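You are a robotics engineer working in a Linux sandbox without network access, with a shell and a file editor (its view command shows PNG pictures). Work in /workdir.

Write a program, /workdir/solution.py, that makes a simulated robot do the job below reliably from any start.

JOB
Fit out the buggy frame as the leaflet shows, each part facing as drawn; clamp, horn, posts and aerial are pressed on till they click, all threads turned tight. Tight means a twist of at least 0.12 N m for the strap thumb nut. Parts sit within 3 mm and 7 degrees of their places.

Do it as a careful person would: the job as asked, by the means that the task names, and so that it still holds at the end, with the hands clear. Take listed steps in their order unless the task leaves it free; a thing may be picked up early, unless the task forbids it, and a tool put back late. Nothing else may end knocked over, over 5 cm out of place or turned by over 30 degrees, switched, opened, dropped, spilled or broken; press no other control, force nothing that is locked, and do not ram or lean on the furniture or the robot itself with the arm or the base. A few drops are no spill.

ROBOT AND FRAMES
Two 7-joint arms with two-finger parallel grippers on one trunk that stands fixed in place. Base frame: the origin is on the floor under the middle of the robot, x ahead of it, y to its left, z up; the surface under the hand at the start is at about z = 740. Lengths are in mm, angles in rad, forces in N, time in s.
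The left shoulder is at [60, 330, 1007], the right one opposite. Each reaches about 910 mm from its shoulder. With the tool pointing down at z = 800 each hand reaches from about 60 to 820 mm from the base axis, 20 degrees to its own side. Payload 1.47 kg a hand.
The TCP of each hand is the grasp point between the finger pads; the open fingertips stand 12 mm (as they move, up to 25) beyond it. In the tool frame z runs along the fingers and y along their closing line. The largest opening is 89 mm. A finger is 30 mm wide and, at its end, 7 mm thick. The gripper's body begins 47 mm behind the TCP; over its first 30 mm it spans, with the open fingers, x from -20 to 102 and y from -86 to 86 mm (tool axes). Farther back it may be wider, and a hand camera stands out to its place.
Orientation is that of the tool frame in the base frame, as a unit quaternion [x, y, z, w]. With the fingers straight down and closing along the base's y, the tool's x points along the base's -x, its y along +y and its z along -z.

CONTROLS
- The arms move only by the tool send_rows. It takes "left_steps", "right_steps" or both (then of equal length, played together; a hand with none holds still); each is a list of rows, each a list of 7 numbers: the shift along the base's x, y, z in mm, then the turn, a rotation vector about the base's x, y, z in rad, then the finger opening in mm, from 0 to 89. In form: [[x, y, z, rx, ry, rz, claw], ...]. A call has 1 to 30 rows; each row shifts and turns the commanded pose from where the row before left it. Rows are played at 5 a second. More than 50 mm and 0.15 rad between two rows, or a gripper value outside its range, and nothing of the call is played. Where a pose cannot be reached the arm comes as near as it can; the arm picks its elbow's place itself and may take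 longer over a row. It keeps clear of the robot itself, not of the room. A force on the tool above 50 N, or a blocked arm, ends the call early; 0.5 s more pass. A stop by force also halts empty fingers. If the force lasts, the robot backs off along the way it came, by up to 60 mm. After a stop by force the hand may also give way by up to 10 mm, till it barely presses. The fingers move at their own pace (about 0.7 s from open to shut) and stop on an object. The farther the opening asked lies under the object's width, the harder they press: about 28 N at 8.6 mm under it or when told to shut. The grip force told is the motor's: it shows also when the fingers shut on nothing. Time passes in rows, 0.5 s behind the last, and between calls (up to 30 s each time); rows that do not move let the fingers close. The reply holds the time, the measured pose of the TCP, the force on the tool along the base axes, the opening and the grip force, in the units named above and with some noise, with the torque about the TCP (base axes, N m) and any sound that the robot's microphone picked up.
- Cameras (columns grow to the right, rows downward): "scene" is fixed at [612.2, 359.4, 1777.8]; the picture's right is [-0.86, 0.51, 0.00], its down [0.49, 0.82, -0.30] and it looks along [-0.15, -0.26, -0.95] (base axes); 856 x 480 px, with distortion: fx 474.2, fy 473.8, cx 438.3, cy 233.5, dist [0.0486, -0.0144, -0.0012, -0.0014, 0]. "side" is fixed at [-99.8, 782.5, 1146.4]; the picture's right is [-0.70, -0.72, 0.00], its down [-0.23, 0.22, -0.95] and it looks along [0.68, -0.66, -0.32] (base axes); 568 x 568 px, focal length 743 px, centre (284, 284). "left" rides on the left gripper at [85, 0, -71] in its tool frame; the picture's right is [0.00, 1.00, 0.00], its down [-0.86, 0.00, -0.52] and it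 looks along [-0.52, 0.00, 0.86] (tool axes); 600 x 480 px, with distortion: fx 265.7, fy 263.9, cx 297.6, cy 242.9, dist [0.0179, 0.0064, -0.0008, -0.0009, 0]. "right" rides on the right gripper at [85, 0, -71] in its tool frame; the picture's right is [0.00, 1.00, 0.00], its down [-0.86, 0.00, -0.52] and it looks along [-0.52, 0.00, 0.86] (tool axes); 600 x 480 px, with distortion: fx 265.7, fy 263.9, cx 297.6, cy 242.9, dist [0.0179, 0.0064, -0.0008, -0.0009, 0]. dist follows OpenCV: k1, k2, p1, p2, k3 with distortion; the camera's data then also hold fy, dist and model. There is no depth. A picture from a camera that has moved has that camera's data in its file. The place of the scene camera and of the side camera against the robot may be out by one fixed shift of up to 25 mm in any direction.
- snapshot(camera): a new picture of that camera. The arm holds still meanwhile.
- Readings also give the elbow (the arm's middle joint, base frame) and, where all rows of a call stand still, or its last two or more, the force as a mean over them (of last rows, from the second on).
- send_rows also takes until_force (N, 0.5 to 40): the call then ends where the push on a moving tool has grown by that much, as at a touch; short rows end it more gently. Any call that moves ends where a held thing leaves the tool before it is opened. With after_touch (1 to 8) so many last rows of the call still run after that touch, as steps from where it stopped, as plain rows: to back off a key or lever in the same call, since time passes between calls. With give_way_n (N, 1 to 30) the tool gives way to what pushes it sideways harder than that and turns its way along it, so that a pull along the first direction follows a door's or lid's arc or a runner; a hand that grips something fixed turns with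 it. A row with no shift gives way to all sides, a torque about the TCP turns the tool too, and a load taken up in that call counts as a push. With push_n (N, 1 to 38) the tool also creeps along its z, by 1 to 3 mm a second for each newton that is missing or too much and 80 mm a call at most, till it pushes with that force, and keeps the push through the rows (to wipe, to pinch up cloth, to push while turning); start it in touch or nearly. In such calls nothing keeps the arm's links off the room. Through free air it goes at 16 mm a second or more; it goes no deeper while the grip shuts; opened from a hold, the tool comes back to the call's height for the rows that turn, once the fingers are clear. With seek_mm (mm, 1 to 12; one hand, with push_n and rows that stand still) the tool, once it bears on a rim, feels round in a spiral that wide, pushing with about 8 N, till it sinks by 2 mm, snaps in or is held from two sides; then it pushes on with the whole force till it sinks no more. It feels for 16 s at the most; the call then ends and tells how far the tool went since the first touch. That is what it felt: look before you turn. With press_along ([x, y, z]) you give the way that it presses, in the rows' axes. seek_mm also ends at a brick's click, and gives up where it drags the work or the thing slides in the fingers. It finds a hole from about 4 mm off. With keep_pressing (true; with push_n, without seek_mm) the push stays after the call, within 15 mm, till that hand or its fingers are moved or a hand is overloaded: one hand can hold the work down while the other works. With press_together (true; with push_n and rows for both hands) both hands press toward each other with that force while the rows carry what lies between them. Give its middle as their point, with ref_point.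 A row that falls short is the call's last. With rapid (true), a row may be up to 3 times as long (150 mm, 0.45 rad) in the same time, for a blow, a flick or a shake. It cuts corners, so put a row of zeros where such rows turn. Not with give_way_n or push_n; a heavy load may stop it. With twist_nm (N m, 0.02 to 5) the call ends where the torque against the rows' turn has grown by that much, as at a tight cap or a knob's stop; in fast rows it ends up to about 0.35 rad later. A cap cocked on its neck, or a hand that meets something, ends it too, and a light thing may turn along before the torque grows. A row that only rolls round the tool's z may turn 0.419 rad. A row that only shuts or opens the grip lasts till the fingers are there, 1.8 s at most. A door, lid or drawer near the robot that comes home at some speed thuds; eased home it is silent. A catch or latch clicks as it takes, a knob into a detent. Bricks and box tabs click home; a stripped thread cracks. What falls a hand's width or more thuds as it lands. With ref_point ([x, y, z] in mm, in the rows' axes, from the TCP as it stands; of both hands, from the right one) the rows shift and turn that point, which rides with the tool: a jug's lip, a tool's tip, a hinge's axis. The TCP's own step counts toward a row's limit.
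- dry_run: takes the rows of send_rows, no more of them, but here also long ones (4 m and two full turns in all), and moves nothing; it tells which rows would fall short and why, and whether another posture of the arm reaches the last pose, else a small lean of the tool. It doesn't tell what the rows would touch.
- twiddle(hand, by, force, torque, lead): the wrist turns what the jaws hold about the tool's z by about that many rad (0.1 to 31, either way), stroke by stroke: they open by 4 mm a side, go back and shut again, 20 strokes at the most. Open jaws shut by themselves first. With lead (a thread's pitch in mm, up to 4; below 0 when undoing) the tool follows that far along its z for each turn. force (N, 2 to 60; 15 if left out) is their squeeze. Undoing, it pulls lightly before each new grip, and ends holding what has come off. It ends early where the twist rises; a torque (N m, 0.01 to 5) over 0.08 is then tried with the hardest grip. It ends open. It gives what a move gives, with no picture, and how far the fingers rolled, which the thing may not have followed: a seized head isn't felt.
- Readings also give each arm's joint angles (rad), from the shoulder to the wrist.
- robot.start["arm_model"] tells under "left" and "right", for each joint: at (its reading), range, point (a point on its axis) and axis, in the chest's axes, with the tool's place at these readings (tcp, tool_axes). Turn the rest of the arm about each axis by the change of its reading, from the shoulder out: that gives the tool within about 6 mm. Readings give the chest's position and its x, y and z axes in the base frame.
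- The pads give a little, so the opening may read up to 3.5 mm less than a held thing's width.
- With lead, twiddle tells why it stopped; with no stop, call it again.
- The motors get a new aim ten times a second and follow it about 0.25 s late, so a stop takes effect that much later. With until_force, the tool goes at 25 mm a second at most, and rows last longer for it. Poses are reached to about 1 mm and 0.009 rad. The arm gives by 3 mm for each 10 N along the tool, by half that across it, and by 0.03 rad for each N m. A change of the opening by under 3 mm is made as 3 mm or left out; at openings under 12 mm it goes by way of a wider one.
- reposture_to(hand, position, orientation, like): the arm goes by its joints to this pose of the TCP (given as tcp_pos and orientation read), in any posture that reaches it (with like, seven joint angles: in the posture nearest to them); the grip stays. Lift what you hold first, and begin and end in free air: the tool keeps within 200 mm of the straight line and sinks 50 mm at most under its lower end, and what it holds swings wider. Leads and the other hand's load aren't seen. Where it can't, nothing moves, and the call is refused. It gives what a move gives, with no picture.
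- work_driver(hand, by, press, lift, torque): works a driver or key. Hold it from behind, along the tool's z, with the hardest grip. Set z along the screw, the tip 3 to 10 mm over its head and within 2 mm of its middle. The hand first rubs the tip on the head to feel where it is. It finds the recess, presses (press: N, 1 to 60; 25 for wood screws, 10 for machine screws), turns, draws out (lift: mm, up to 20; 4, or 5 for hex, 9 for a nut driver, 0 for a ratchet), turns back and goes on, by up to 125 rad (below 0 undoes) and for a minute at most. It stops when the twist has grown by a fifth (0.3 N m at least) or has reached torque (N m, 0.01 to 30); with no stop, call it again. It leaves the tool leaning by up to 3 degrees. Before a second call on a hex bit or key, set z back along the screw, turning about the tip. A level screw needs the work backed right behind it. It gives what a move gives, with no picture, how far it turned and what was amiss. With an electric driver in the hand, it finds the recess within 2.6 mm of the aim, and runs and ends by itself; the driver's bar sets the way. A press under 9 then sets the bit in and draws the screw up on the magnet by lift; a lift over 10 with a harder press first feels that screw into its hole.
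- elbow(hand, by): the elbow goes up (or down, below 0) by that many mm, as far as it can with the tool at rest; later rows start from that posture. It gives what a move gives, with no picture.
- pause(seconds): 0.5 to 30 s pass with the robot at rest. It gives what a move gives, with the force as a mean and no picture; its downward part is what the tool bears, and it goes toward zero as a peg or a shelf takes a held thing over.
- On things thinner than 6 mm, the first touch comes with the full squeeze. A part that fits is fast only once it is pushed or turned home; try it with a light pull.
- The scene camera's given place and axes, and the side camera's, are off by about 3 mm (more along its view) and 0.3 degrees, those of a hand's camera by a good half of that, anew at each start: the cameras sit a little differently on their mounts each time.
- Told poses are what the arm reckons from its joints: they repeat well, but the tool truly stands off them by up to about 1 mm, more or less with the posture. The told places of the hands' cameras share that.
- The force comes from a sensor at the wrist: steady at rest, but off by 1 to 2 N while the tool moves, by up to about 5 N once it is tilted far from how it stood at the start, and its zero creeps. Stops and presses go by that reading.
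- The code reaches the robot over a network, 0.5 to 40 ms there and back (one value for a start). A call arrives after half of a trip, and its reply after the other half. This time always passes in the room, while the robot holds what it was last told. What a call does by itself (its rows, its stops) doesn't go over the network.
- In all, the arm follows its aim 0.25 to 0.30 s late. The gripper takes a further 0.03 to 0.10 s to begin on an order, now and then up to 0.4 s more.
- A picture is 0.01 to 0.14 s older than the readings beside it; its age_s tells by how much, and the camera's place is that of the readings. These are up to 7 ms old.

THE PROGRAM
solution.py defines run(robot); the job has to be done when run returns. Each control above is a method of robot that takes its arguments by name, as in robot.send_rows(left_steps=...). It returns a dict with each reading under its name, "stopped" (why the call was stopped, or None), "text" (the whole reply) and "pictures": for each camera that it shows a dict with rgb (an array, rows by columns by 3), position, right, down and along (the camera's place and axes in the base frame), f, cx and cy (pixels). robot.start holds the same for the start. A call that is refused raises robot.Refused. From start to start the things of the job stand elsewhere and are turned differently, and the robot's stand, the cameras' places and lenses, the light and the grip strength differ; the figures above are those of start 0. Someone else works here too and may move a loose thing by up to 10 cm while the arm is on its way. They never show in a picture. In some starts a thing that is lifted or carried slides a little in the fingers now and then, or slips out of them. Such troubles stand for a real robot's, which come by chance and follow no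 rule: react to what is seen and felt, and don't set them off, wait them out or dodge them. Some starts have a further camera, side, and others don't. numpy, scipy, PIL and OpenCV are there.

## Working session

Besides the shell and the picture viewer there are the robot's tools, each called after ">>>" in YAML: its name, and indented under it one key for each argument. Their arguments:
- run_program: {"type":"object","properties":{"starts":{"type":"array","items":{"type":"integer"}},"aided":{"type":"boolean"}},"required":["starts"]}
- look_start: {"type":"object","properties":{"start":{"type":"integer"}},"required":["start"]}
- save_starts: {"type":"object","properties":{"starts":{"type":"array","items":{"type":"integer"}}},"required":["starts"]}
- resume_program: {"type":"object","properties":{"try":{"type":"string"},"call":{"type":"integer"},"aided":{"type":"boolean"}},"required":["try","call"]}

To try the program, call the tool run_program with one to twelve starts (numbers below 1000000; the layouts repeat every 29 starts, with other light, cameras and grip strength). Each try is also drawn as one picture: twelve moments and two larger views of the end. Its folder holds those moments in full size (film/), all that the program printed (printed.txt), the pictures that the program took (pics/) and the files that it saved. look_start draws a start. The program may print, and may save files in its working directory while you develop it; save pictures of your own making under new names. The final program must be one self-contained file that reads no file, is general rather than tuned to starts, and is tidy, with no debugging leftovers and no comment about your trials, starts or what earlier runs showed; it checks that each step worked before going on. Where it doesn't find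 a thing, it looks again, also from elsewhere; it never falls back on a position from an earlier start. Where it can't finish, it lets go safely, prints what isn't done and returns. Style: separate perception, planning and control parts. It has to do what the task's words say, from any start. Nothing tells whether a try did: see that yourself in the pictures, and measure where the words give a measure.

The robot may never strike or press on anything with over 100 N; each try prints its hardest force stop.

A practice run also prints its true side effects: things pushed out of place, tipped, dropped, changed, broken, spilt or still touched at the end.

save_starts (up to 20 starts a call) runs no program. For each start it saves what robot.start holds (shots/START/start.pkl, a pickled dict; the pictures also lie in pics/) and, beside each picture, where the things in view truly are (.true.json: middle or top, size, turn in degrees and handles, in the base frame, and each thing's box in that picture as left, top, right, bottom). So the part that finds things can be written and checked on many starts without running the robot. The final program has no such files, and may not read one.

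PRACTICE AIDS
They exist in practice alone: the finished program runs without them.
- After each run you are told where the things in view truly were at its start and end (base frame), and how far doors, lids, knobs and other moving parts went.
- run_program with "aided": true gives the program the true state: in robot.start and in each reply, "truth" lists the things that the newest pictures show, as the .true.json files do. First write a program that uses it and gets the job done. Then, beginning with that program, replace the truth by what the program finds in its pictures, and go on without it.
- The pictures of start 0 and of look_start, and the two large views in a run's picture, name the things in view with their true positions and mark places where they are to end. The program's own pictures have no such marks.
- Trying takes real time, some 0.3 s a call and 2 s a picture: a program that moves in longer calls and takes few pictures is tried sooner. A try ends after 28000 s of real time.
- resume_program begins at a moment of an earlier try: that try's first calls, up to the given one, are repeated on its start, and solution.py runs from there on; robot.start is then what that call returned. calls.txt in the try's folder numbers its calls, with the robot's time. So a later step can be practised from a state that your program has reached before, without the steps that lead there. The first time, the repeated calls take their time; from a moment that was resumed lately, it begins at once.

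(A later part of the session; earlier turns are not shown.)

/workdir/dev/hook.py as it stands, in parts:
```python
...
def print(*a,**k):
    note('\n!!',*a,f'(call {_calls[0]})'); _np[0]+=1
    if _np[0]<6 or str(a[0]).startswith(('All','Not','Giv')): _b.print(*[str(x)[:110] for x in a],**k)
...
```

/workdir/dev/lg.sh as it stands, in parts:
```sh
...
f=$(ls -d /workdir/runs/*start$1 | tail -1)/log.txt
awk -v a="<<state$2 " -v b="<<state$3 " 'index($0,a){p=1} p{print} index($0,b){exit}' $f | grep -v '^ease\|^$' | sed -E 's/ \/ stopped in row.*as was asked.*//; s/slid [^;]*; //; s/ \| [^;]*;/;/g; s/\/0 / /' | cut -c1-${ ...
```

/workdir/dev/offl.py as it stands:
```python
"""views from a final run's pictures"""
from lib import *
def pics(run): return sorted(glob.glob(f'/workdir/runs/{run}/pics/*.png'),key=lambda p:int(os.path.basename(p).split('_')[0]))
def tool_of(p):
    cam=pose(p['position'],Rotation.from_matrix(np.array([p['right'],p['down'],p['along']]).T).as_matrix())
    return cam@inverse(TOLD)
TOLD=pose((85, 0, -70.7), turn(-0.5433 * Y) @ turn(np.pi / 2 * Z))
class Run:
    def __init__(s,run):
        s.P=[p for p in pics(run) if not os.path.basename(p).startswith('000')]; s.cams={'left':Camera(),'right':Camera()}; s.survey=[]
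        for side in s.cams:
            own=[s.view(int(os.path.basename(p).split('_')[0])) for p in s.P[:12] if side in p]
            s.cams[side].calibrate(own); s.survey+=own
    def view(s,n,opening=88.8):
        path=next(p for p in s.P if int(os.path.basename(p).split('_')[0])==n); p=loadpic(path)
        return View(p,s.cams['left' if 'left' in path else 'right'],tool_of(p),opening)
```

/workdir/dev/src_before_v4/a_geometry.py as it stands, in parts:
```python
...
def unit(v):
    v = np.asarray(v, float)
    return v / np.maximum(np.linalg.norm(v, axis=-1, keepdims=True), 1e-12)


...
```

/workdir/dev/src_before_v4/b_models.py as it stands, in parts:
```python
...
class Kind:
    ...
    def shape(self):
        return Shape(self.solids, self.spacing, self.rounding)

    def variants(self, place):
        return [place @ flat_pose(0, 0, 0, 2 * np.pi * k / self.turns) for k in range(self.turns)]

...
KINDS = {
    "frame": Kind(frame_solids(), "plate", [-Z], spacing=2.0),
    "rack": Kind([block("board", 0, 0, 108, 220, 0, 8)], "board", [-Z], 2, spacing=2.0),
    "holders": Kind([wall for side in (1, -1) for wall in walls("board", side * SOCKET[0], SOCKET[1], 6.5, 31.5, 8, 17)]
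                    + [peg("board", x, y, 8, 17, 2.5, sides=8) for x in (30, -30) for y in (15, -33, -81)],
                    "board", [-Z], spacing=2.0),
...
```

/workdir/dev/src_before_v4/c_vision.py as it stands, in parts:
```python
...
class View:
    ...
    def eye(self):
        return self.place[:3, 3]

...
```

>>> run_program:
  starts: [223,225,226,229,231,232]
  aided: true

```text
start 223: the program ran to its end; ended at 1751 s after 1047 calls; force stops 1, the hardest at 50 N; side effects: none; picture: runs/055_start223/film.png
truly, at the start (base frame, mm): buggy motor middle [498.0, 348.0, 758.0], turned -140.0 degrees; speed controller middle [808.0, 191.0, 751.0], turned 144.0 degrees; receiver middle [423.0, 169.0, 749.0], turned -104.0 degrees; steering servo middle [383.0, -135.0, 762.0], turned 59.0 degrees; drive pack middle [372.0, 285.0, 751.0], turned 83.0 degrees; pack strap middle [449.0, -105.0, 749.0], turned -95.0 degrees; front buffer middle [525.0, 250.0, 749.0], turned -87.0 degrees; buffer brace middle [372.0, -306.0, 748.0], turned -103.0 degrees; short red damper stay middle [651.0, -255.0, 767.0], turned -83.0 degrees; tall blue damper stay middle [657.0, -311.0, 774.0], turned -83.0 degrees; motor clamp middle [414.0, 41.0, 748.0], turned -83.0 degrees; strap thumb nut middle [418.0, -241.0, 746.0], turned -115.0 degrees; body post middle [539.0, -266.0, 778.0], turned -83.0 degrees; strap thumb nut middle [349.0, -254.0, 746.0], turned 179.0 degrees; body post middle [546.0, -325.0, 778.0], turned -83.0 degrees; servo horn middle [361.0, -69.0, 746.0], turned -29.0 degrees
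truly, at the end (base frame, mm): buggy motor middle [619.0, 81.0, 762.0], turned -91.0 degrees; speed controller middle [617.0, 20.0, 755.0], turned -91.0 degrees; receiver middle [616.0, -22.0, 753.0], turned -90.0 degrees; steering servo middle [616.0, -65.0, 766.0], turned -91.0 degrees; drive pack middle [542.0, 9.0, 755.0], turned -90.0 degrees; pack strap middle [542.0, 8.0, 776.0], turned -90.0 degrees; front buffer middle [579.0, -180.0, 753.0], turned -91.0 degrees; buffer brace middle [578.0, -178.0, 770.0], turned -91.0 degrees; short red damper stay middle [579.0, -120.0, 789.0], turned 90.0 degrees; tall blue damper stay middle [581.0, 138.0, 796.0], turned -91.0 degrees; motor clamp middle [619.0, 74.0, 767.0], turned 90.0 degrees; strap thumb nut middle [543.0, 87.0, 779.0], turned -130.0 degrees; body post middle [550.0, -177.0, 797.0], turned 159.0 degrees; strap thumb nut middle [542.0, -69.0, 779.0], turned 84.0 degrees; body post middle [606.0, -178.0, 797.0], turned 154.0 degrees; servo horn middle [607.0, -75.0, 791.0], turned -89.0 degrees
servo: the servo slipped
controller: the controller slipped
controller: the controller slipped
controller: the controller slipped
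motor: the motor slipped
All parts are fitted.

start 225: the program ran to its end; ended at 1547 s after 959 calls; force stops 0; side effects: none; picture: runs/055_start225/film.png
truly, at the start (base frame, mm): buggy motor middle [637.0, 204.0, 758.0], turned 85.0 degrees; speed controller middle [420.0, 163.0, 751.0], turned 9.0 degrees; receiver middle [249.0, -156.0, 749.0], turned 53.0 degrees; steering servo middle [280.0, -385.0, 762.0], turned 78.0 degrees; drive pack middle [318.0, 0.0, 751.0], turned -104.0 degrees; pack strap middle [331.0, -199.0, 749.0], turned -90.0 degrees; front buffer middle [544.0, 105.0, 749.0], turned -97.0 degrees; buffer brace middle [268.0, -245.0, 748.0], turned 147.0 degrees; short red damper stay middle [563.0, -373.0, 767.0], turned -90.0 degrees; tall blue damper stay middle [563.0, -429.0, 774.0], turned -90.0 degrees; motor clamp middle [346.0, 205.0, 748.0], turned -72.0 degrees; strap thumb nut middle [329.0, -468.0, 746.0], turned -25.0 degrees; body post middle [451.0, -372.0, 778.0], turned -90.0 degrees; strap thumb nut middle [485.0, -343.0, 750.0], turned 18.0 degrees; body post middle [451.0, -432.0, 778.0], turned -90.0 degrees; servo horn middle [409.0, -369.0, 755.0], turned 5.0 degrees
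truly, at the end (base frame, mm): buggy motor middle [518.0, -23.0, 762.0], turned -90.0 degrees; speed controller middle [516.0, -84.0, 755.0], turned -90.0 degrees; receiver middle [517.0, -126.0, 753.0], turned 90.0 degrees; steering servo middle [516.0, -168.0, 766.0], turned -90.0 degrees; drive pack middle [443.0, -96.0, 755.0], turned 90.0 degrees; pack strap middle [443.0, -95.0, 776.0], turned 90.0 degrees; front buffer middle [481.0, -284.0, 753.0], turned -90.0 degrees; buffer brace middle [481.0, -282.0, 770.0], turned 90.0 degrees; short red damper stay middle [480.0, -224.0, 789.0], turned -90.0 degrees; tall blue damper stay middle [480.0, 34.0, 796.0], turned -90.0 degrees; motor clamp middle [518.0, -30.0, 767.0], turned 90.0 degrees; strap thumb nut middle [442.0, -18.0, 779.0], turned -26.0 degrees; body post middle [509.0, -282.0, 797.0], turned -179.0 degrees; strap thumb nut middle [443.0, -174.0, 779.0], turned -123.0 degrees; body post middle [453.0, -282.0, 797.0], turned -33.0 degrees; servo horn middle [507.0, -178.0, 791.0], turned -92.0 degrees
controller: the controller slipped
motor: the motor is not where it was
motor: the motor slipped
motor: the fingers missed the motor
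motor: the fingers missed the motor
All parts are fitted.

start 226: the program ran to its end; ended at 3826 s after 2699 calls; force stops 0; side effects: bg motor on the floor; picture: runs/055_start226/film.png
truly, at the start (base frame, mm): buggy motor middle [489.0, 420.0, 758.0], turned -23.0 degrees; speed controller middle [794.0, 336.0, 751.0], turned 50.0 degrees; receiver middle [380.0, 392.0, 749.0], turned -179.0 degrees; steering servo middle [365.0, -222.0, 762.0], turned 18.0 degrees; drive pack middle [402.0, 132.0, 751.0], turned -89.0 degrees; pack strap middle [444.0, -65.0, 749.0], turned -87.0 degrees; front buffer middle [479.0, 261.0, 749.0], turned 107.0 degrees; buffer brace middle [342.0, 195.0, 748.0], turned 171.0 degrees; short red damper stay middle [650.0, -203.0, 767.0], turned -90.0 degrees; tall blue damper stay middle [650.0, -259.0, 774.0], turned -90.0 degrees; motor clamp middle [567.0, 339.0, 748.0], turned 103.0 degrees; strap thumb nut middle [350.0, -13.0, 746.0], turned -108.0 degrees; body post middle [538.0, -201.0, 778.0], turned -90.0 degrees; strap thumb nut middle [401.0, -168.0, 746.0], turned -111.0 degrees; body post middle [538.0, -261.0, 778.0], turned -90.0 degrees; servo horn middle [784.0, -263.0, 746.0], turned -143.0 degrees
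truly, at the end (base frame, mm): buggy motor middle [382.0, 548.0, 18.0], turned -74.0 degrees; speed controller middle [617.0, 71.0, 755.0], turned -91.0 degrees; receiver middle [617.0, 29.0, 753.0], turned -91.0 degrees; steering servo middle [617.0, -14.0, 766.0], turned -91.0 degrees; drive pack middle [543.0, 60.0, 755.0], turned 89.0 degrees; pack strap middle [543.0, 60.0, 776.0], turned -91.0 degrees; front buffer middle [579.0, -129.0, 753.0], turned -91.0 degrees; buffer brace middle [579.0, -127.0, 770.0], turned 89.0 degrees; short red damper stay middle [580.0, -68.0, 789.0], turned -91.0 degrees; tall blue damper stay middle [582.0, 189.0, 805.0], turned -91.0 degrees; motor clamp middle [567.0, 339.0, 748.0], turned 103.0 degrees; strap thumb nut middle [544.0, 138.0, 779.0], turned 103.0 degrees; body post middle [551.0, -126.0, 797.0], turned 161.0 degrees; strap thumb nut middle [542.0, -18.0, 779.0], turned -2.0 degrees; body post middle [607.0, -127.0, 797.0], turned -121.0 degrees; servo horn middle [608.0, -24.0, 791.0], turned -90.0 degrees
servo: the servo slipped
motor: the motor is not where it was
motor: the motor is not where it was
motor: the motor is not found
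motor: the motor is not found
All parts are fitted.

start 229: the program ran to its end; ended at 1484 s after 850 calls; force stops 0; side effects: none; picture: runs/055_start229/film.png
truly, at the start (base frame, mm): buggy motor middle [562.0, 347.0, 762.0], turned 92.0 degrees; speed controller middle [377.0, 332.0, 751.0], turned -130.0 degrees; receiver middle [657.0, 203.0, 749.0], turned -89.0 degrees; steering servo middle [276.0, -122.0, 762.0], turned -115.0 degrees; drive pack middle [278.0, 1.0, 751.0], turned 90.0 degrees; pack strap middle [342.0, -92.0, 749.0], turned -84.0 degrees; front buffer middle [406.0, 223.0, 749.0], turned -94.0 degrees; buffer brace middle [286.0, 164.0, 748.0], turned 28.0 degrees; short red damper stay middle [554.0, -256.0, 767.0], turned -87.0 degrees; tall blue damper stay middle [557.0, -312.0, 774.0], turned -87.0 degrees; motor clamp middle [459.0, 314.0, 748.0], turned -147.0 degrees; strap thumb nut middle [291.0, -222.0, 746.0], turned 13.0 degrees; body post middle [442.0, -259.0, 778.0], turned -87.0 degrees; strap thumb nut middle [604.0, -96.0, 746.0], turned -106.0 degrees; body post middle [445.0, -319.0, 778.0], turned -87.0 degrees; servo horn middle [296.0, -323.0, 746.0], turned -54.0 degrees
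truly, at the end (base frame, mm): buggy motor middle [519.0, 83.0, 762.0], turned -89.0 degrees; speed controller middle [518.0, 22.0, 755.0], turned 91.0 degrees; receiver middle [518.0, -20.0, 753.0], turned -89.0 degrees; steering servo middle [519.0, -63.0, 766.0], turned -89.0 degrees; drive pack middle [443.0, 9.0, 755.0], turned -89.0 degrees; pack strap middle [443.0, 10.0, 776.0], turned 91.0 degrees; front buffer middle [486.0, -179.0, 753.0], turned -89.0 degrees; buffer brace middle [486.0, -176.0, 770.0], turned -89.0 degrees; short red damper stay middle [485.0, -118.0, 789.0], turned 91.0 degrees; tall blue damper stay middle [479.0, 140.0, 796.0], turned 91.0 degrees; motor clamp middle [518.0, 77.0, 767.0], turned 91.0 degrees; strap thumb nut middle [445.0, -69.0, 779.0], turned -55.0 degrees; body post middle [514.0, -176.0, 797.0], turned 152.0 degrees; strap thumb nut middle [442.0, 87.0, 779.0], turned -36.0 degrees; body post middle [458.0, -177.0, 797.0], turned -71.0 degrees; servo horn middle [511.0, -73.0, 791.0], turned -88.0 degrees
receiver: the receiver slipped
controller: the controller slipped
controller: no grip on the controller holds good
brace: the brace slipped
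nut: the nut slipped
All parts are fitted.

start 231: the program ran to its end; ended at 1831 s after 1112 calls; force stops 0; side effects: none; picture: runs/055_start231/film.png
truly, at the start (base frame, mm): buggy motor middle [718.0, 223.0, 758.0], turned 142.0 degrees; speed controller middle [642.0, 259.0, 751.0], turned -111.0 degrees; receiver middle [351.0, 238.0, 749.0], turned -50.0 degrees; steering servo middle [230.0, -244.0, 762.0], turned 145.0 degrees; drive pack middle [278.0, 191.0, 751.0], turned -91.0 degrees; pack strap middle [344.0, -106.0, 749.0], turned -88.0 degrees; front buffer middle [452.0, 214.0, 749.0], turned -90.0 degrees; buffer brace middle [260.0, -108.0, 748.0], turned -130.0 degrees; short red damper stay middle [550.0, -253.0, 767.0], turned -90.0 degrees; tall blue damper stay middle [550.0, -309.0, 774.0], turned -90.0 degrees; motor clamp middle [300.0, 40.0, 748.0], turned 90.0 degrees; strap thumb nut middle [293.0, -187.0, 746.0], turned -3.0 degrees; body post middle [438.0, -251.0, 778.0], turned -90.0 degrees; strap thumb nut middle [352.0, -357.0, 746.0], turned -23.0 degrees; body post middle [438.0, -311.0, 778.0], turned -90.0 degrees; servo horn middle [372.0, -230.0, 752.0], turned 113.0 degrees
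truly, at the end (base frame, mm): buggy motor middle [516.0, 82.0, 762.0], turned -89.0 degrees; speed controller middle [514.0, 21.0, 755.0], turned -90.0 degrees; receiver middle [514.0, -21.0, 753.0], turned -90.0 degrees; steering servo middle [515.0, -64.0, 766.0], turned -90.0 degrees; drive pack middle [440.0, 9.0, 755.0], turned 91.0 degrees; pack strap middle [440.0, 9.0, 776.0], turned -89.0 degrees; front buffer middle [480.0, -180.0, 753.0], turned -90.0 degrees; buffer brace middle [479.0, -177.0, 770.0], turned 90.0 degrees; short red damper stay middle [479.0, -119.0, 789.0], turned -89.0 degrees; tall blue damper stay middle [477.0, 139.0, 796.0], turned 91.0 degrees; motor clamp middle [515.0, 76.0, 767.0], turned 91.0 degrees; strap thumb nut middle [441.0, -69.0, 779.0], turned -12.0 degrees; body post middle [508.0, -176.0, 797.0], turned -150.0 degrees; strap thumb nut middle [439.0, 87.0, 779.0], turned 172.0 degrees; body post middle [452.0, -177.0, 797.0], turned 63.0 degrees; servo horn middle [506.0, -74.0, 791.0], turned -88.0 degrees
servo: the servo slipped
servo: the servo moved in the fingers
motor: the motor is not home
pack: the pack moved in the fingers
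clamp: the clamp slipped
All parts are fitted.

start 232: the program ran to its end; ended at 2151 s after 1322 calls; force stops 0; side effects: none; picture: runs/055_start232/film.png
truly, at the start (base frame, mm): buggy motor middle [557.0, 420.0, 758.0], turned 94.0 degrees; speed controller middle [462.0, 416.0, 751.0], turned 44.0 degrees; receiver middle [356.0, 371.0, 749.0], turned -46.0 degrees; steering servo middle [397.0, -137.0, 762.0], turned -110.0 degrees; drive pack middle [393.0, 224.0, 751.0], turned 168.0 degrees; pack strap middle [453.0, 13.0, 749.0], turned -92.0 degrees; front buffer middle [470.0, 301.0, 749.0], turned -86.0 degrees; buffer brace middle [355.0, 111.0, 748.0], turned 163.0 degrees; short red damper stay middle [636.0, -145.0, 767.0], turned -87.0 degrees; tall blue damper stay middle [639.0, -201.0, 774.0], turned -87.0 degrees; motor clamp middle [740.0, 376.0, 748.0], turned 102.0 degrees; strap thumb nut middle [361.0, 15.0, 746.0], turned 72.0 degrees; body post middle [524.0, -149.0, 778.0], turned -87.0 degrees; strap thumb nut middle [771.0, -178.0, 746.0], turned -18.0 degrees; body post middle [527.0, -209.0, 778.0], turned -87.0 degrees; servo horn middle [397.0, -30.0, 746.0], turned 104.0 degrees
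truly, at the end (base frame, mm): buggy motor middle [616.0, 175.0, 762.0], turned -91.0 degrees; speed controller middle [613.0, 114.0, 755.0], turned 89.0 degrees; receiver middle [612.0, 72.0, 753.0], turned -91.0 degrees; steering servo middle [612.0, 28.0, 766.0], turned -91.0 degrees; drive pack middle [539.0, 103.0, 755.0], turned 89.0 degrees; pack strap middle [539.0, 103.0, 776.0], turned 89.0 degrees; front buffer middle [573.0, -86.0, 753.0], turned -92.0 degrees; buffer brace middle [574.0, -84.0, 770.0], turned -92.0 degrees; short red damper stay middle [575.0, -26.0, 789.0], turned -91.0 degrees; tall blue damper stay middle [667.0, -69.0, 742.0], turned -171.0 degrees; motor clamp middle [616.0, 168.0, 767.0], turned -91.0 degrees; strap thumb nut middle [538.0, 25.0, 779.0], turned 87.0 degrees; body post middle [602.0, -84.0, 797.0], turned -148.0 degrees; strap thumb nut middle [541.0, 181.0, 779.0], turned 103.0 degrees; body post middle [546.0, -83.0, 797.0], turned -29.0 degrees; servo horn middle [602.0, 18.0, 791.0], turned -89.0 degrees
motor: the motor slipped
motor: the motor is not home
pack: the pack slipped
buffer: the buffer slipped
tall stay: the tall stay slipped
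All parts are fitted.
```

```bash
cd /workdir; for s in 223 225 226 229 231 232; do echo "=== $s"; grep -a '^!!\|DROPPED\|stopped:' runs/055_start$s/log.txt | sed -E 's/.*(\[call [0-9]+ [a-z_]+ stopped[^]]{0,60}).*/\1/; s/ \(call [0-9]+\)//; s/^!! //; s/[a-z ]+: the //; s/ +/ /g' | cut -c1-70 | uniq -c | sed -E 's/^ +1 //; s/^ +//' | tr '\n' '|'; echo; done
```

```text
=== 223
DROPPED servo [543. -89. 822.]|servo slipped|[call 140 send_rows stopped: stopped in row 2 (left hand): the held th|controller slipped|DROPPED controller [539. 144. 861.]|controller slipped|[call 250 send_rows stopped: stopped in row 18 (right hand): the held |controller slipped|[call 298 send_rows stopped: stopped in row 4 (left hand): the force o|motor slipped|DROPPED clamp [416. 55. 788.]|clamp slipped|clamp moved in the fingers|DROPPED nut [ 484. -152. 801.]|nut slipped|#147 frame 0.52 0.2 -1.2 0.1 | -0.0 -0.1 0.2; twiddled [-0.4 -0. 27.2]|#156 frame 0.68 0.5 3.7 0.2 | 0.0 -0.0 -0.7; twiddled [ 1.5 0.2 25.3] |DROPPED tall stay [595. 56. 844.]|tall stay slipped|DROPPED post [ 587. -203. 827.]|post slipped|All parts are fitted.|
=== 225
DROPPED controller [510. -64. 812.]|controller slipped|motor is not where it was|DROPPED motor [559. 44. 820.]|motor slipped|3 fingers missed the motor|#142 frame 0.35 1.8 1.7 0.0 | 0.0 0.0 0.1; twiddled [-1.6 0. 25.2] fin|#148 frame 0.58 -2.3 -2.5 0.5 | -0.0 -0.1 0.7; twiddled [ 2. -4.8 25.3|DROPPED tall stay [ 541. -309. 844.]|tall stay slipped|DROPPED post [ 451. -360. 827.]|post slipped|DROPPED aerial [ 518. -310. 911.]|aerial slipped|All parts are fitted.|
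=== 226
DROPPED servo [ 419. -179. 822.]|servo slipped|2 motor is not where it was|16 motor is not found|FAILED the motor could not be fitted|horn moved in the fingers|DROPPED buffer [504. 169. 844.]|buffer slipped|DROPPED nut [391. -15. 795.]|nut slipped|#337 frame 0.52 -0.3 -0.5 0.2 | 0.0 -0.0 -0.2; twiddled [-0.6 2.4 24.7|#346 frame 0.63 -0.2 3.2 0.3 | -0.0 -0.0 -0.3; twiddled [-0.7 -1.6 25.|DROPPED tall stay [ 645. -222. 844.]|tall stay slipped|8 tall stay is not found|tall stay is not where it was|2 tall stay is not found|2 tall stay moved in the fingers|short stay moved in the fingers|DROPPED post [ 595. -139. 828.]|post slipped|tall stay leans|tall stay moved in the fingers|All parts are fitted.|
=== 229
DROPPED receiver [528. -5. 785.]|receiver slipped|DROPPED controller [453. 157. 813.]|controller slipped|controller: no grip on the controller holds good|DROPPED brace [327. 47. 797.]|brace slipped|DROPPED nut [570. -92. 841.]|nut slipped|#121 frame 0.55 0.9 -0.4 0.3 | -0.0 -0.0 -0.0; twiddled [ 1.3 2.3 25.4|#132 frame 0.59 0.7 0.9 -0.0 | 0.0 -0.0 -0.0; twiddled [-1. -0.5 25.8]|DROPPED short stay [ 526. -201. 816.]|short stay slipped|DROPPED aerial [ 493. -304. 911.]|aerial slipped|aerial moved in the fingers|All parts are fitted.|
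=== 231
DROPPED servo [ 337. -177. 822.]|servo slipped|servo moved in the fingers|motor is not home|pack moved in the fingers|DROPPED clamp [320. 50. 811.]|clamp slipped|buffer moved in the fingers|DROPPED strap [373. -9. 805.]|strap slipped|#119 frame 0.43 -1.1 2.5 0.1 | 0.0 -0.0 -0.6; twiddled [-0.3 3.2 24.9]|DROPPED nut [ 363. -200. 798.]|nut slipped|#142 frame 0.10 0.6 -3.3 -0.2 | -0.0 0.0 0.6; twiddled [-1.3 -7.5 25.8|DROPPED tall stay [ 534. -209. 843.]|tall stay slipped|[call 807 send_rows stopped: stopped in row 9 (right hand): the held t|tall stay slipped|tall stay moved in the fingers|frame is not where it was|DROPPED post [ 447. -222. 827.]|post slipped|DROPPED aerial [ 507. -182. 910.]|aerial slipped|tall stay leans|All parts are fitted.|
=== 232
DROPPED motor [593. 300. 820.]|motor slipped|motor is not home|DROPPED pack [484. 150. 813.]|pack slipped|DROPPED buffer [489. 232. 844.]|buffer slipped|#110 frame 0.63 -2.9 1.8 0.1 | 0.0 -0.0 -0.6; twiddled [-0.6 -0.9 26.9|#121 frame 0.71 -0.6 -0.3 -0.3 | 0.0 -0.0 0.3; twiddled [-0.4 -1.5 25.|DROPPED tall stay [619. -47. 869.]|tall stay slipped|17 tall stay: there is no way to take the tall stay to its seat|FAILED the tall stay could not be fitted|DROPPED post [549. -95. 829.]|post slipped|DROPPED aerial [622. -25. 911.]|aerial slipped|aerial is not where it was|5 fingers missed the aerial|All parts are fitted.|
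```

```bash
cd /workdir && L=runs/055_start226/log.txt; awk '/<<state1 /{p=1} p{print} /motor is not found/{exit}' $L | grep -v '^$' | cut -c1-210 | head -22; echo ......; grep -a -v '^$' $L | tail -16 | cut -c1-260
```

```text
<<state1 call 132 clock 209.9 real 273 cpu 54>>
#35 lying 0.67 -1.3 -0.4 -0.0 | -0.0 -0.0 0.6; TRUE [ 0.3 -0.3 -0.5] tilt 0/0 yaw 50.0/50
== controller: left w32.0 last True square True cost 4.0 t=214.3 [10, 10] grip 32.0 False
weight 0.1 #36 held 0.82 -1.5 -0.1 0.1 | 0.1 3.4 -0.3; TRUE [ 0.9 -0.   0.7] tilt 0/3 yaw 51.0/51
#37 frame 0.75 0.1 1.0 0.2 | -0.0 0.0 -0.1; held 0.75 0.7 0.1 0.0 | 0.0 -1.3 0.0; TRUE [-0.3 -1.   0.4] tilt 4/1 yaw -90.0/-90
#38 frame 0.66 0.1 0.7 -0.0 | -0.0 -0.0 -0.1; held 0.74 0.1 0.0 -0.0 | -0.1 -0.1 -0.0; TRUE [-0.3 -1.1  1.1] tilt 2/0 yaw -90.0/-90
#39 frame 0.69 -0.2 -0.6 -0.0 | -0.0 0.0 -0.0; held 0.72 0.0 0.0 0.0 | -0.1 -0.1 -0.0; TRUE [-0.5 -1.   0.7] tilt 2/0 yaw -90.0/-90
#40 frame 0.69 0.2 0.1 -0.1 | 0.0 -0.0 0.1; held 0.73 -0.0 -0.0 -0.0 | 0.0 0.1 0.0; TRUE [-0.3 -1.4  0.9] tilt 2/0 yaw -90.0/-90
over [ 0.1 -0.3] down [ 0.2 -1.   0.3]
#41 frame 0.73 -0.2 -0.4 0.0 | -0.1 0.0 0.1; seated 0.71 -0.2 0.0 0.0 | 0.0 -0.0 0.1; TRUE [-0.1 -0.8 -0. ] tilt 0/0 yaw -90.0/-90
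<<state2 call 156 clock 240.3 real 307 cpu 56>>
#42 
!! motor: the motor is not where it was (call 160)
#43 
!! motor: the motor is not where it was (call 163)
#44 #45 #46 #47 #48 #49 #50 #51 #52 #53 #54 #55 #56 #57 #58 
!! motor: the motor is not found (call 217)
......
#706 frame 0.57 0.1 0.1 -0.2 | 0.0 -0.0 0.1; seated 0.42 -1.7 1.9 8.0 | 0.2 -0.1 169.4; TRUE [4.5 1.4 1.4] tilt 180/0 yaw -91.0/79
#707 seated 0.45 0.2 -1.2 0.3 | -2.0 -2.6 -9.7; TRUE [6.2 1.1 9.2] tilt 180/3 yaw -91.0/-100
!! tall stay: the tall stay leans (call 2656)
#708 #709 studied 0.43 1.1 -0.2 -0.0 | -0.0 -0.0 0.3; TRUE [5.1 1.3 9.2] tilt 180/3 yaw -91.0/-100
#710 lying 0.71 9.9 2.1 0.5 | 0.0 -0.0 6.1; TRUE [-4.9  0.3  8.7] tilt 180/3 yaw -91.0/-94
== tall stay: left w5.0 last True square True cost 0.3 t=3789.4 [3, 0] grip 4.8 False
weight 0.2 #711 held 0.73 -0.2 0.1 10.1 | -0.1 -0.7 -0.2; TRUE [-5.4  0.9 18.4] tilt 178/3 yaw -94.0/86
!! tall stay: the tall stay moved in the fingers (call 2673)
still 4.8 #712 frame 0.63 -0.9 1.5 -0.1 | -0.0 -0.0 0.1; held 0.89 -1.5 0.0 -0.0 | -0.0 -7.7 -0.1; TRUE [-1.3 -0.5 19.3] tilt 178/8 yaw -91.0/89
#713 frame 0.65 0.1 0.1 0.0 | -0.0 -0.0 0.1; held 1.00 0.1 -0.1 -0.0 | -0.2 0.0 0.3; TRUE [-3.2 -0.8 18.1] tilt 175/0 yaw -90.0/90
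over [0.5 0.8] down [ 0.1 -0.5 -7.7]
#714 frame 0.68 0.1 -0.2 0.1 | -0.0 -0.0 -0.1; seated 0.76 1.6 -0.4 -0.0 | -0.0 0.0 -1.1; TRUE [-2.3 -1.3  9.4] tilt 180/0 yaw -91.0/-92
<<state12 call 2688 clock 3812.9 real 3568 cpu 540>>
#715 frame 0.68 0.1 -0.1 -0.2 | 0.0 -0.0 -0.1; seated 0.77 1.2 -0.6 -0.0 | -0.0 -0.0 0.4; TRUE [-1.9 -0.9  9.6] tilt 180/0 yaw -91.0/-90
#716 frame 0.68 0.5 -1.5 0.2 | -0.0 0.0 -0.0; seated 0.96 0.0 0.7 0.0 | -0.0 -0.0 0.0; TRUE [-0.4 -0.8  0.4] tilt 0/0 yaw -91.0/-91
!! All parts are fitted. (call 2699)
```

```bash
cd /workdir && grep -a -B7 -A3 'call 298' runs/055_start223/log.txt | grep -v '^$' | cut -c1-300; echo; awk '/DROPPED tall stay/{p=1} p{print}' runs/055_start232/log.txt | grep -v '^$' | head -9 | cut -c1-220
```

```text
#65 frame 0.73 1.3 1.0 0.4 | -0.1 -0.1 -0.1; held 0.61 0.0 -0.0 0.0 | 0.1 -1.1 -0.1; TRUE [-1.1 -1.9 -0.3] tilt 7/2 yaw -90.0/-90
#66 frame 0.63 0.1 -0.1 0.0 | -0.0 -0.0 -0.0; held 0.61 0.2 -0.0 -0.0 | 0.0 0.4 0.1; TRUE [-2.  -1.2 -0.4] tilt 7/1 yaw -90.0/-90
over [-0.3 -0.1] rubs 3.9 down [1.4 0.4 2.9]
#67 frame 0.65 -0.4 -0.0 0.1 | -0.1 0.0 0.1; seated 0.68 -0.3 -0.5 -0.0 | -0.0 -0.0 0.0; TRUE [ 0.3  0.  -0.9] tilt 0/0 yaw -90.0/-90
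<<state2 call 291 clock 469.4 real 557 cpu 106>>
#68 lying 0.72 0.5 0.4 -0.0 | -0.0 0.0 0.2; TRUE [-0.6 -0.3 -0. ] tilt 0/90 yaw -140.0/41
== motor: left w36.0 last True square True cost 1.2 t=472.8 [0, 0] grip 35.7 False
[call 298 send_rows stopped: stopped in row 4 (left hand): the force on the tool passed its limit at 50 N (the readings are from after the stop); the commanded pose is now the measured one]
!! motor: the motor slipped (call 298)
still 0.0 hunted motor [499. 348. 758.] 0.0
#69 #70 studied True 0.75 TRUE [-0.3  0.1 -1.4] tilt 98/89 yaw -140.0/39
#71 lying 0.44 0.6 0.4 0.0 | 0.0 -0.0 -2.7; TRUE [-0.8 -0.4 -1.4] tilt 98/89 yaw -140.0/36

DROPPED tall stay [619. -47. 869.]
!! tall stay: the tall stay slipped (call 614)
still 0.0 #125 hunted tall stay [668. -68. 742.] 0.82
#126 #127 studied True 0.89 TRUE [-0.9 -0.2 -0.5] tilt 90/90 yaw -171.0/0
#128 #129 studied 0.91 -0.3 0.2 0.0 | 0.0 -0.0 -0.0; TRUE [-0.6 -0.4 -0.5] tilt 90/90 yaw -171.0/0
!! tall stay: there is no way to take the tall stay to its seat (call 631)
#130 hunted tall stay [668. -68. 742.] 0.89
#131 #132 studied True 0.78 TRUE [-1.3 -0.5 -0.5] tilt 90/90 yaw -171.0/-0
#133 #134 studied 0.82 0.4 -0.2 -0.0 | -0.0 0.0 0.1; TRUE [-1.7 -0.3 -0.5] tilt 90/90 yaw -171.0/0
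```

```bash
cd /workdir && cat dev/show.py | head -20; L=runs/055_start226/log.txt; awk '/DROPPED tall stay/{p=1} p{print} /<<state12/{exit}' $L | grep -v '^$' | grep -av 'not found\|studied False\|hunted' | sed -E 's/ \| [^;]*;/;/g; s/(#[0-9]+ )+(#[0-9]+)/\2/g' | cut -c1-170 | head -24; awk '/<<state0 /{p=1} p{print} /<<state1 /{exit}' $L | grep -v '^$' | cut -c1-150 | head -4;  sed -n '/"tall stay": /,/^    "post"/p' dev/src/b_models.py; grep -n -A12 "^def stay" dev/src/b_models.py
```

```text
"""show.py RUN n[:name] ...  name: thing name, 'held' or 'raw'; draws the state after the look"""
from lib import *
r=Run(sys.argv[1]); ims=[]; size=int(os.environ.get('SIZE',330))
for a in sys.argv[2:]:
    n,_,name=a.partition(':'); n=int(n); v=r.view(n); sc,held=r.scene(n,os.environ.get('WHEN','after'))
    if name=='raw': im=np.clip(255*(np.clip(v.rgb[...,::-1],0,255)/255)**0.8,0,255).astype(np.uint8)
    else:
        th=held if name in ('','held') else min(sc.named(name.replace('_',' ')),key=lambda t:np.linalg.norm(t.middle-v.tool[:3,3]))
        im=draw(v,*th.body,v.gripper+sc.bodies(th),k=size,pad=20)
    cv2.putText(im,a,(2,12),0,0.45,(255,255,0),1); ims.append(im)
cv2.imwrite('/workdir/out/m1.png',tile(ims,min(len(ims),int(os.environ.get('COLS',4))),size))
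DROPPED tall stay [ 645. -222.  844.]
!! tall stay: the tall stay slipped (call 1335)
#416 
#439 
#458 
#500 
#526 studied True 0.42 TRUE [19.3  5.8  0. ] tilt 180/0 yaw -83.0/103
#547 lying 0.52 1.8 0.3 0.0; TRUE [17.5  5.5  0. ] tilt 180/0 yaw -83.0/104
== tall stay: right w10.3 last False square False cost 3.6 t=2891.0 [10, 10] grip 5.3 False
weight 0.3 #548 held 0.18 0.0 -1.2 0.0; TRUE [17.   7.1  0.1] tilt 180/0 yaw -68.0/104
#549 held 0.16 -0.1 -1.3 0.0; TRUE [  2.1 -17.4   0.5] tilt 180/0 yaw -172.0/0
put [ 0.8 -0.9 -0.3]
#554 studied True 0.45 TRUE [-23.2  -2.   23.4] tilt 180/90 yaw -172.0/-173
#561 studied True 0.4 TRUE [  1.6 -14.9   0.2] tilt 180/0 yaw -172.0/6
#577 
!! tall stay: the tall stay is not where it was (call 2109)
#628 unwound [-1.01 -0.14  0.24  2.03  0.04  1.24  3.06] 
#629 
unwound [ 0.53 -0.09  0.05  1.98  0.    1.24  2.68] 
unwound [ 0.5  -0.1   0.09  2.    0.01  1.24  2.68] 
#654 studied True 0.38 TRUE [-0.5 -0.6  0. ] tilt 180/0 yaw -172.0/8
#657 lying 0.59 -1.4 7.2 -0.0; TRUE [ 1.1 -7.8  0. ] tilt 180/0 yaw -172.0/6
== tall stay: left w5.0 last True square True cost -0.2 t=3436.7 [0, 0] grip 4.8 False
weight 0.3 #658 held 0.55 0.4 -0.1 12.6; TRUE [ 0.4 -7.6 12.7] tilt 180/0 yaw -173.0/7
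<<state0 call 109 clock 181.3 real 244 cpu 52>>
#30 lying 0.81 -0.7 -0.2 -0.1 | 0.0 0.0 0.4; TRUE [-0.1 -0.4  0. ] tilt 0/0 yaw -179.0/1
== receiver: left w30.0 last True square True cost 1.5 t=185.3 [0, 0] grip 29.9 False
weight 0.1 #31 held 0.56 -0.2 -0.0 0.0 | 0.0 -0.3 -0.1; TRUE [ 0.  -1.4  0.7] tilt 0/1 yaw -179.0/1
    "tall stay": Kind(stay_solids("blue", 52), "blue", [-Z, X], 2, [((0, 0, 40), X, 5)], [((-2.5, 0, 45), Y, 84)]),
    "short stay": Kind(stay_solids("red", 38), "red", [-Z, X], 2, [((0, 0, 27), X, 5)], [((-2.5, 0, 31), Y, 84)]),
    "post": Kind([peg("black", 0, 0, 0, 16.6, 6.9), peg("black", 0, 0, 16.6, 20, 6.9, 3.45),
73:def stay_solids(colour, height):
74-    wing = [(16, 11.5), (42, height - 11.4), (42, height - 2.6), (39.4, height)]
75-    return [block(colour, 0, 0, 5, 30, 0, 11.5),
76-            slab(colour, wing + [(-y, z) for y, z in reversed(wing)], -2.5, 2.5, axis=0)]
77-
78-
79-LEAFLET_HEIGHT, LEAFLET_SLOPE = 300, 1.9
80-
81-
82-def leaflet_shape(right, left):
83-    """A leaflet on its stand: it leans back along x from its lower edge."""
84-    top = LEAFLET_HEIGHT / LEAFLET_SLOPE
85-    return Shape([slab("white", [(0, 0), (top, 0), (top, LEAFLET_HEIGHT)], right, left, axis=1, sharp=False)], 40)
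```

```bash
cd /workdir && python3 - <<'E'
import glob,os,cv2,numpy as np
d='runs/055_start226'
P=[p for p in sorted(glob.glob(d+'/pics/*.png'),key=lambda p:int(os.path.basename(p).split('_')[0])) if not os.path.basename(p).startswith('000')]
print(len(P))
t=[]
for n in (30,42,43,525,526,547,548,715):
    im=cv2.resize(cv2.imread(P[n]),(400,320),interpolation=cv2.INTER_AREA); cv2.putText(im,str(n),(4,24),0,0.8,(0,255,255),2); t.append(im)
cv2.imwrite('out/m1.png',np.vstack([np.hstack(t[i:i+4]) for i in range(0,8,4)]))
E
```

```text
717
```

View /workdir/out/m1.png

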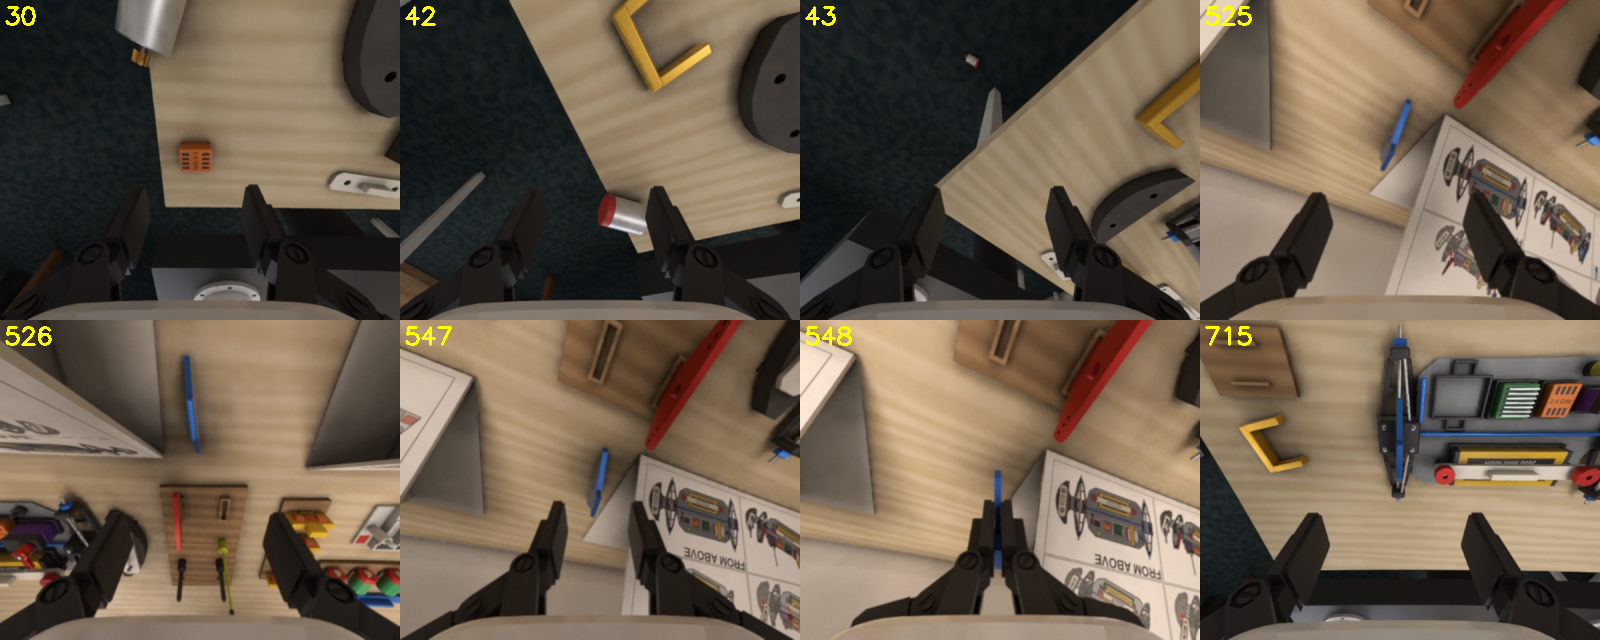

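```bash
cd /workdir && python3 - <<'E'
import sys; sys.path.insert(0,'dev')
from lib import *
for n,k in KINDS.items():
    if k.pinches:
        # stable rests of the convex hull, with the share of directions that lead to each
        from scipy.spatial import ConvexHull
        c=k.shape.corners; com=k.shape.skin.mean(0)
        rng=np.random.default_rng(0); D=unit(rng.normal(size=(600,3)))
        h=lambda D:((c-com)@D.T).max(0)
        for s in np.geomspace(0.08,0.003,260):
            T=unit(D+s*rng.normal(size=D.shape)); b=h(T)<h(D); D[b]=T[b]
        known=np.vstack(k.downs); miss=D[(D@known.T).max(1)<0.97]
        groups=[]
        for d in miss:
            V=np.array([v[:3,:3]@d for v in k.variants(np.eye(4))])
            g=next((g for g in groups if (V@g[0]).max()>0.97),None)
            if g is None: groups.append([d,1])
            else: g[1]+=1
        print(n,'rests',[np.round(unit(r),1).tolist() for r in k.rests],'| unmodelled',[(g[0].round(2).tolist(),round(g[1]/6),round(float(h(g[0][None])[0]))) for g in sorted(groups,key=lambda g:-g[1]) if g[1]>9])
E
grep -n "^class Run" -A22 dev/lib.py | cut -c1-220; cat dev/t_211.py | head -20 | cut -c1-200
```

```text
servo rests [[-0.0, -0.0, -1.0], [0.0, 1.0, 0.0], [-0.0, -1.0, -0.0], [1.0, 0.0, 0.0], [-1.0, -0.0, -0.0], [-0.3, 0.0, 1.0]] | unmodelled []
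receiver rests [[-0.0, -0.0, -1.0], [0.0, 1.0, 0.0], [1.0, 0.0, 0.0], [0.0, 0.0, 1.0]] | unmodelled []
controller rests [[-0.0, -0.0, -1.0], [0.0, 1.0, 0.0], [1.0, 0.0, 0.0], [0.0, 0.0, 1.0]] | unmodelled [([0.91, -0.0, 0.42], 10, 17), ([0.0, -0.9, 0.44], 7, 16)]
motor rests [[-1.0, -0.0, -0.0], [0.0, 0.0, 1.0]] | unmodelled []
pack rests [[-0.0, -0.0, -1.0], [0.0, 1.0, 0.0], [0.0, 0.0, 1.0], [1.0, 0.0, 0.0]] | unmodelled [([0.0, -0.46, 0.89], 4, 20), ([-0.0, -0.7, 0.72], 4, 24), ([0.0, -0.9, -0.44], 4, 26), ([-0.0, -0.3, -0.95], 4, 18)]
horn rests [[1.0, -0.2, 0.0], [-1.0, -0.2, 0.0], [-0.0, -0.0, -1.0], [0.0, -0.4, -0.9], [0.0, 0.1, 1.0]] | unmodelled [([0.27, 0.12, 0.95], 4, 7), ([-0.28, 0.12, 0.95], 4, 7)]
clamp rests [[1.0, 0.0, 0.0], [-0.0, -0.0, -1.0], [0.0, 0.0, 1.0], [0.0, 1.0, 0.0]] | unmodelled []
buffer rests [[-0.0, -0.0, -1.0], [-1.0, -0.0, -0.0]] | unmodelled [([-0.01, -0.0, 1.0], 28, 9), ([1.0, 0.0, -0.0], 13, 24), ([-0.67, -0.0, 0.74], 3, 18), ([-0.28, 0.0, -0.96], 2, 13), ([-0.95, 0.0, -0.32], 2, 19), ([-0.9, -0.0, 0.43], 2, 19)]
strap rests [[-0.0, -0.0, -1.0], [0.0, 0.9, 0.4], [0.0, 0.0, 1.0]] | unmodelled [([0.0, -1.0, 0.09], 12, 9), ([-0.0, 0.52, -0.85], 10, 9), ([0.0, 0.94, -0.34], 7, 10), ([-0.0, -0.74, -0.68], 6, 10), ([0.0, -0.54, 0.84], 4, 13)]
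brace rests [[-0.0, -0.0, -1.0], [0.8, 0.0, 0.6], [0.0, 0.0, 1.0]] | unmodelled [([-0.98, 0.0, 0.17], 12, 12), ([0.31, -0.0, -0.95], 5, 7), ([-0.93, -0.0, -0.36], 5, 13), ([-0.54, -0.0, -0.84], 3, 10)]
nut rests [[-0.0, -0.0, -1.0], [0.0, 0.0, 1.0], [1.0, 0.0, 0.0]] | unmodelled []
tall stay rests [[-0.0, -0.0, -1.0], [1.0, 0.0, 0.0]] | unmodelled [([0.0, 0.0, 1.0], 3, 21), ([-0.24, 0.81, -0.54], 3, 29), ([-0.8, -0.0, 0.59], 2, 14), ([-0.56, 0.0, 0.83], 2, 19), ([0.94, -0.0, 0.34], 2, 10)]
short stay rests [[-0.0, -0.0, -1.0], [1.0, 0.0, 0.0]] | unmodelled [([-0.51, 0.0, 0.86], 6, 14), ([0.96, 0.0, 0.29], 5, 7), ([0.0, 0.0, 1.0], 4, 15), ([0.0, 0.7, -0.71], 2, 27)]
post rests [[-0.0, -0.0, -1.0], [1.0, 0.0, 0.1]] | unmodelled []
aerial rests [[-0.0, -0.0, -1.0], [1.0, 0.0, 0.0]] | unmodelled []
43:class Run:
44-    def __init__(s,name):
45-        s.dir=glob.glob(f'/workdir/runs/{name}*')[0]; s.looks,s.scene_dict,s.start=pickle.load(open(s.dir+'/looks.pkl','rb'))
46-        s.files=[f for f in sorted(glob.glob(s.dir+'/pics/*.png'),key=lambda f:int(os.path.basename(f).split('_')[0])) if not os.path.basename(f).startswith('000') and ('left' in f or 'right' in f)]
47-        s.files=s.files[len(s.files)-len(s.looks):]
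48-    def view(s,n):
49-        l=s.looks[n]; cam=Camera.__new__(Camera); cam.__dict__.update({k:l[k] for k in ('mount','table','window')})
50-        return View(loadpic(s.files[n]),cam,l['tool'],l['opening'])
51-    def scene(s,n,when='before'):
52-        l=s.looks[n]; d=l.get(when) or s.looks[n+1]['before']; sc=Scene.__new__(Scene); sc.__dict__.update(s.scene_dict); sc.leaflets=[(leaflet_shape(a,b),p) for a,b,p in sc.leaflets]; sc.things=[Thing(*t) for t in d[
53-        held=None
54-        if d['held'] is not None: held=sc.things[d['held']]; held.place=l['tool']@d['hold']
55-        return sc,held
56-def tile(ims,cols,size=330):
57-    out=[]
58-    for im in ims:
59-        k=size/max(im.shape[:2]); im=cv2.resize(im,None,fx=k,fy=k) if abs(k-1)>0.02 else im
60-        t=np.zeros((size,size,3),np.uint8); t[:im.shape[0],:im.shape[1]]=im[:size,:size]; out.append(t)
61-    while len(out)%cols: out.append(out[0]*0)
62-    return np.vstack([np.hstack(out[i:i+cols]) for i in range(0,len(out),cols)])
63-
64-def told_place(picture):
65-    u, _, v = np.linalg.svd(np.array([picture["right"], picture["down"], picture["along"]]).T)
from offl import *
R=Run('048_start211'); sc=Scene(R.survey,740.); sc.find(['frame'],R.survey,sc.top,0.45)
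nums=[int(os.path.basename(p).split('_')[0]) for p in R.P]
ims=[]
for n in [n for n in nums if 280<=n<=310 or 455<=n<=472 or 615<=n<=630]:
    V=R.view(n); d=V.tool[:3,:3]@unit((-0.35,0,1)); pt=V.eye+d*(746-V.eye[2])/d[2]
    f=sc.spot(['horn'],[V],ROUGH.around(pt,110),0.35,usual=False)
    if not f: print(n,'none'); continue
    th=f[0]; a=(round(th.score,2),th.down.round(2)); others=sc.bodies()
    up=th if th.place[2,2]>0.9 else Thing('horn',th.overturned()) if th.place[2,2]<-0.9 else None
    txt=''
    if up:
        A=judged(up,[V],others,LYING,True); B=judged(Thing('horn',A.overturned()),[V],others,LYING,True)
        txt=f'up {A.score:.2f} over {B.score:.2f} pref {preference([V],[B.body],[A.body],others):.2f}'
        ims+=[draw(V,*A.body,k=200),draw(V,*B.body,k=200)]
    sc.things.append(th); ok=sc.refit(th,[V]); sc.things.remove(th)
    print(n,th.middle.round(),round(np.linalg.norm(V.eye-th.middle)),a,'->',ok,round(th.score,2),th.down.round(2),txt,flush=True)
cv2.imwrite('/workdir/out/h.png',tile(ims,8,200))
```

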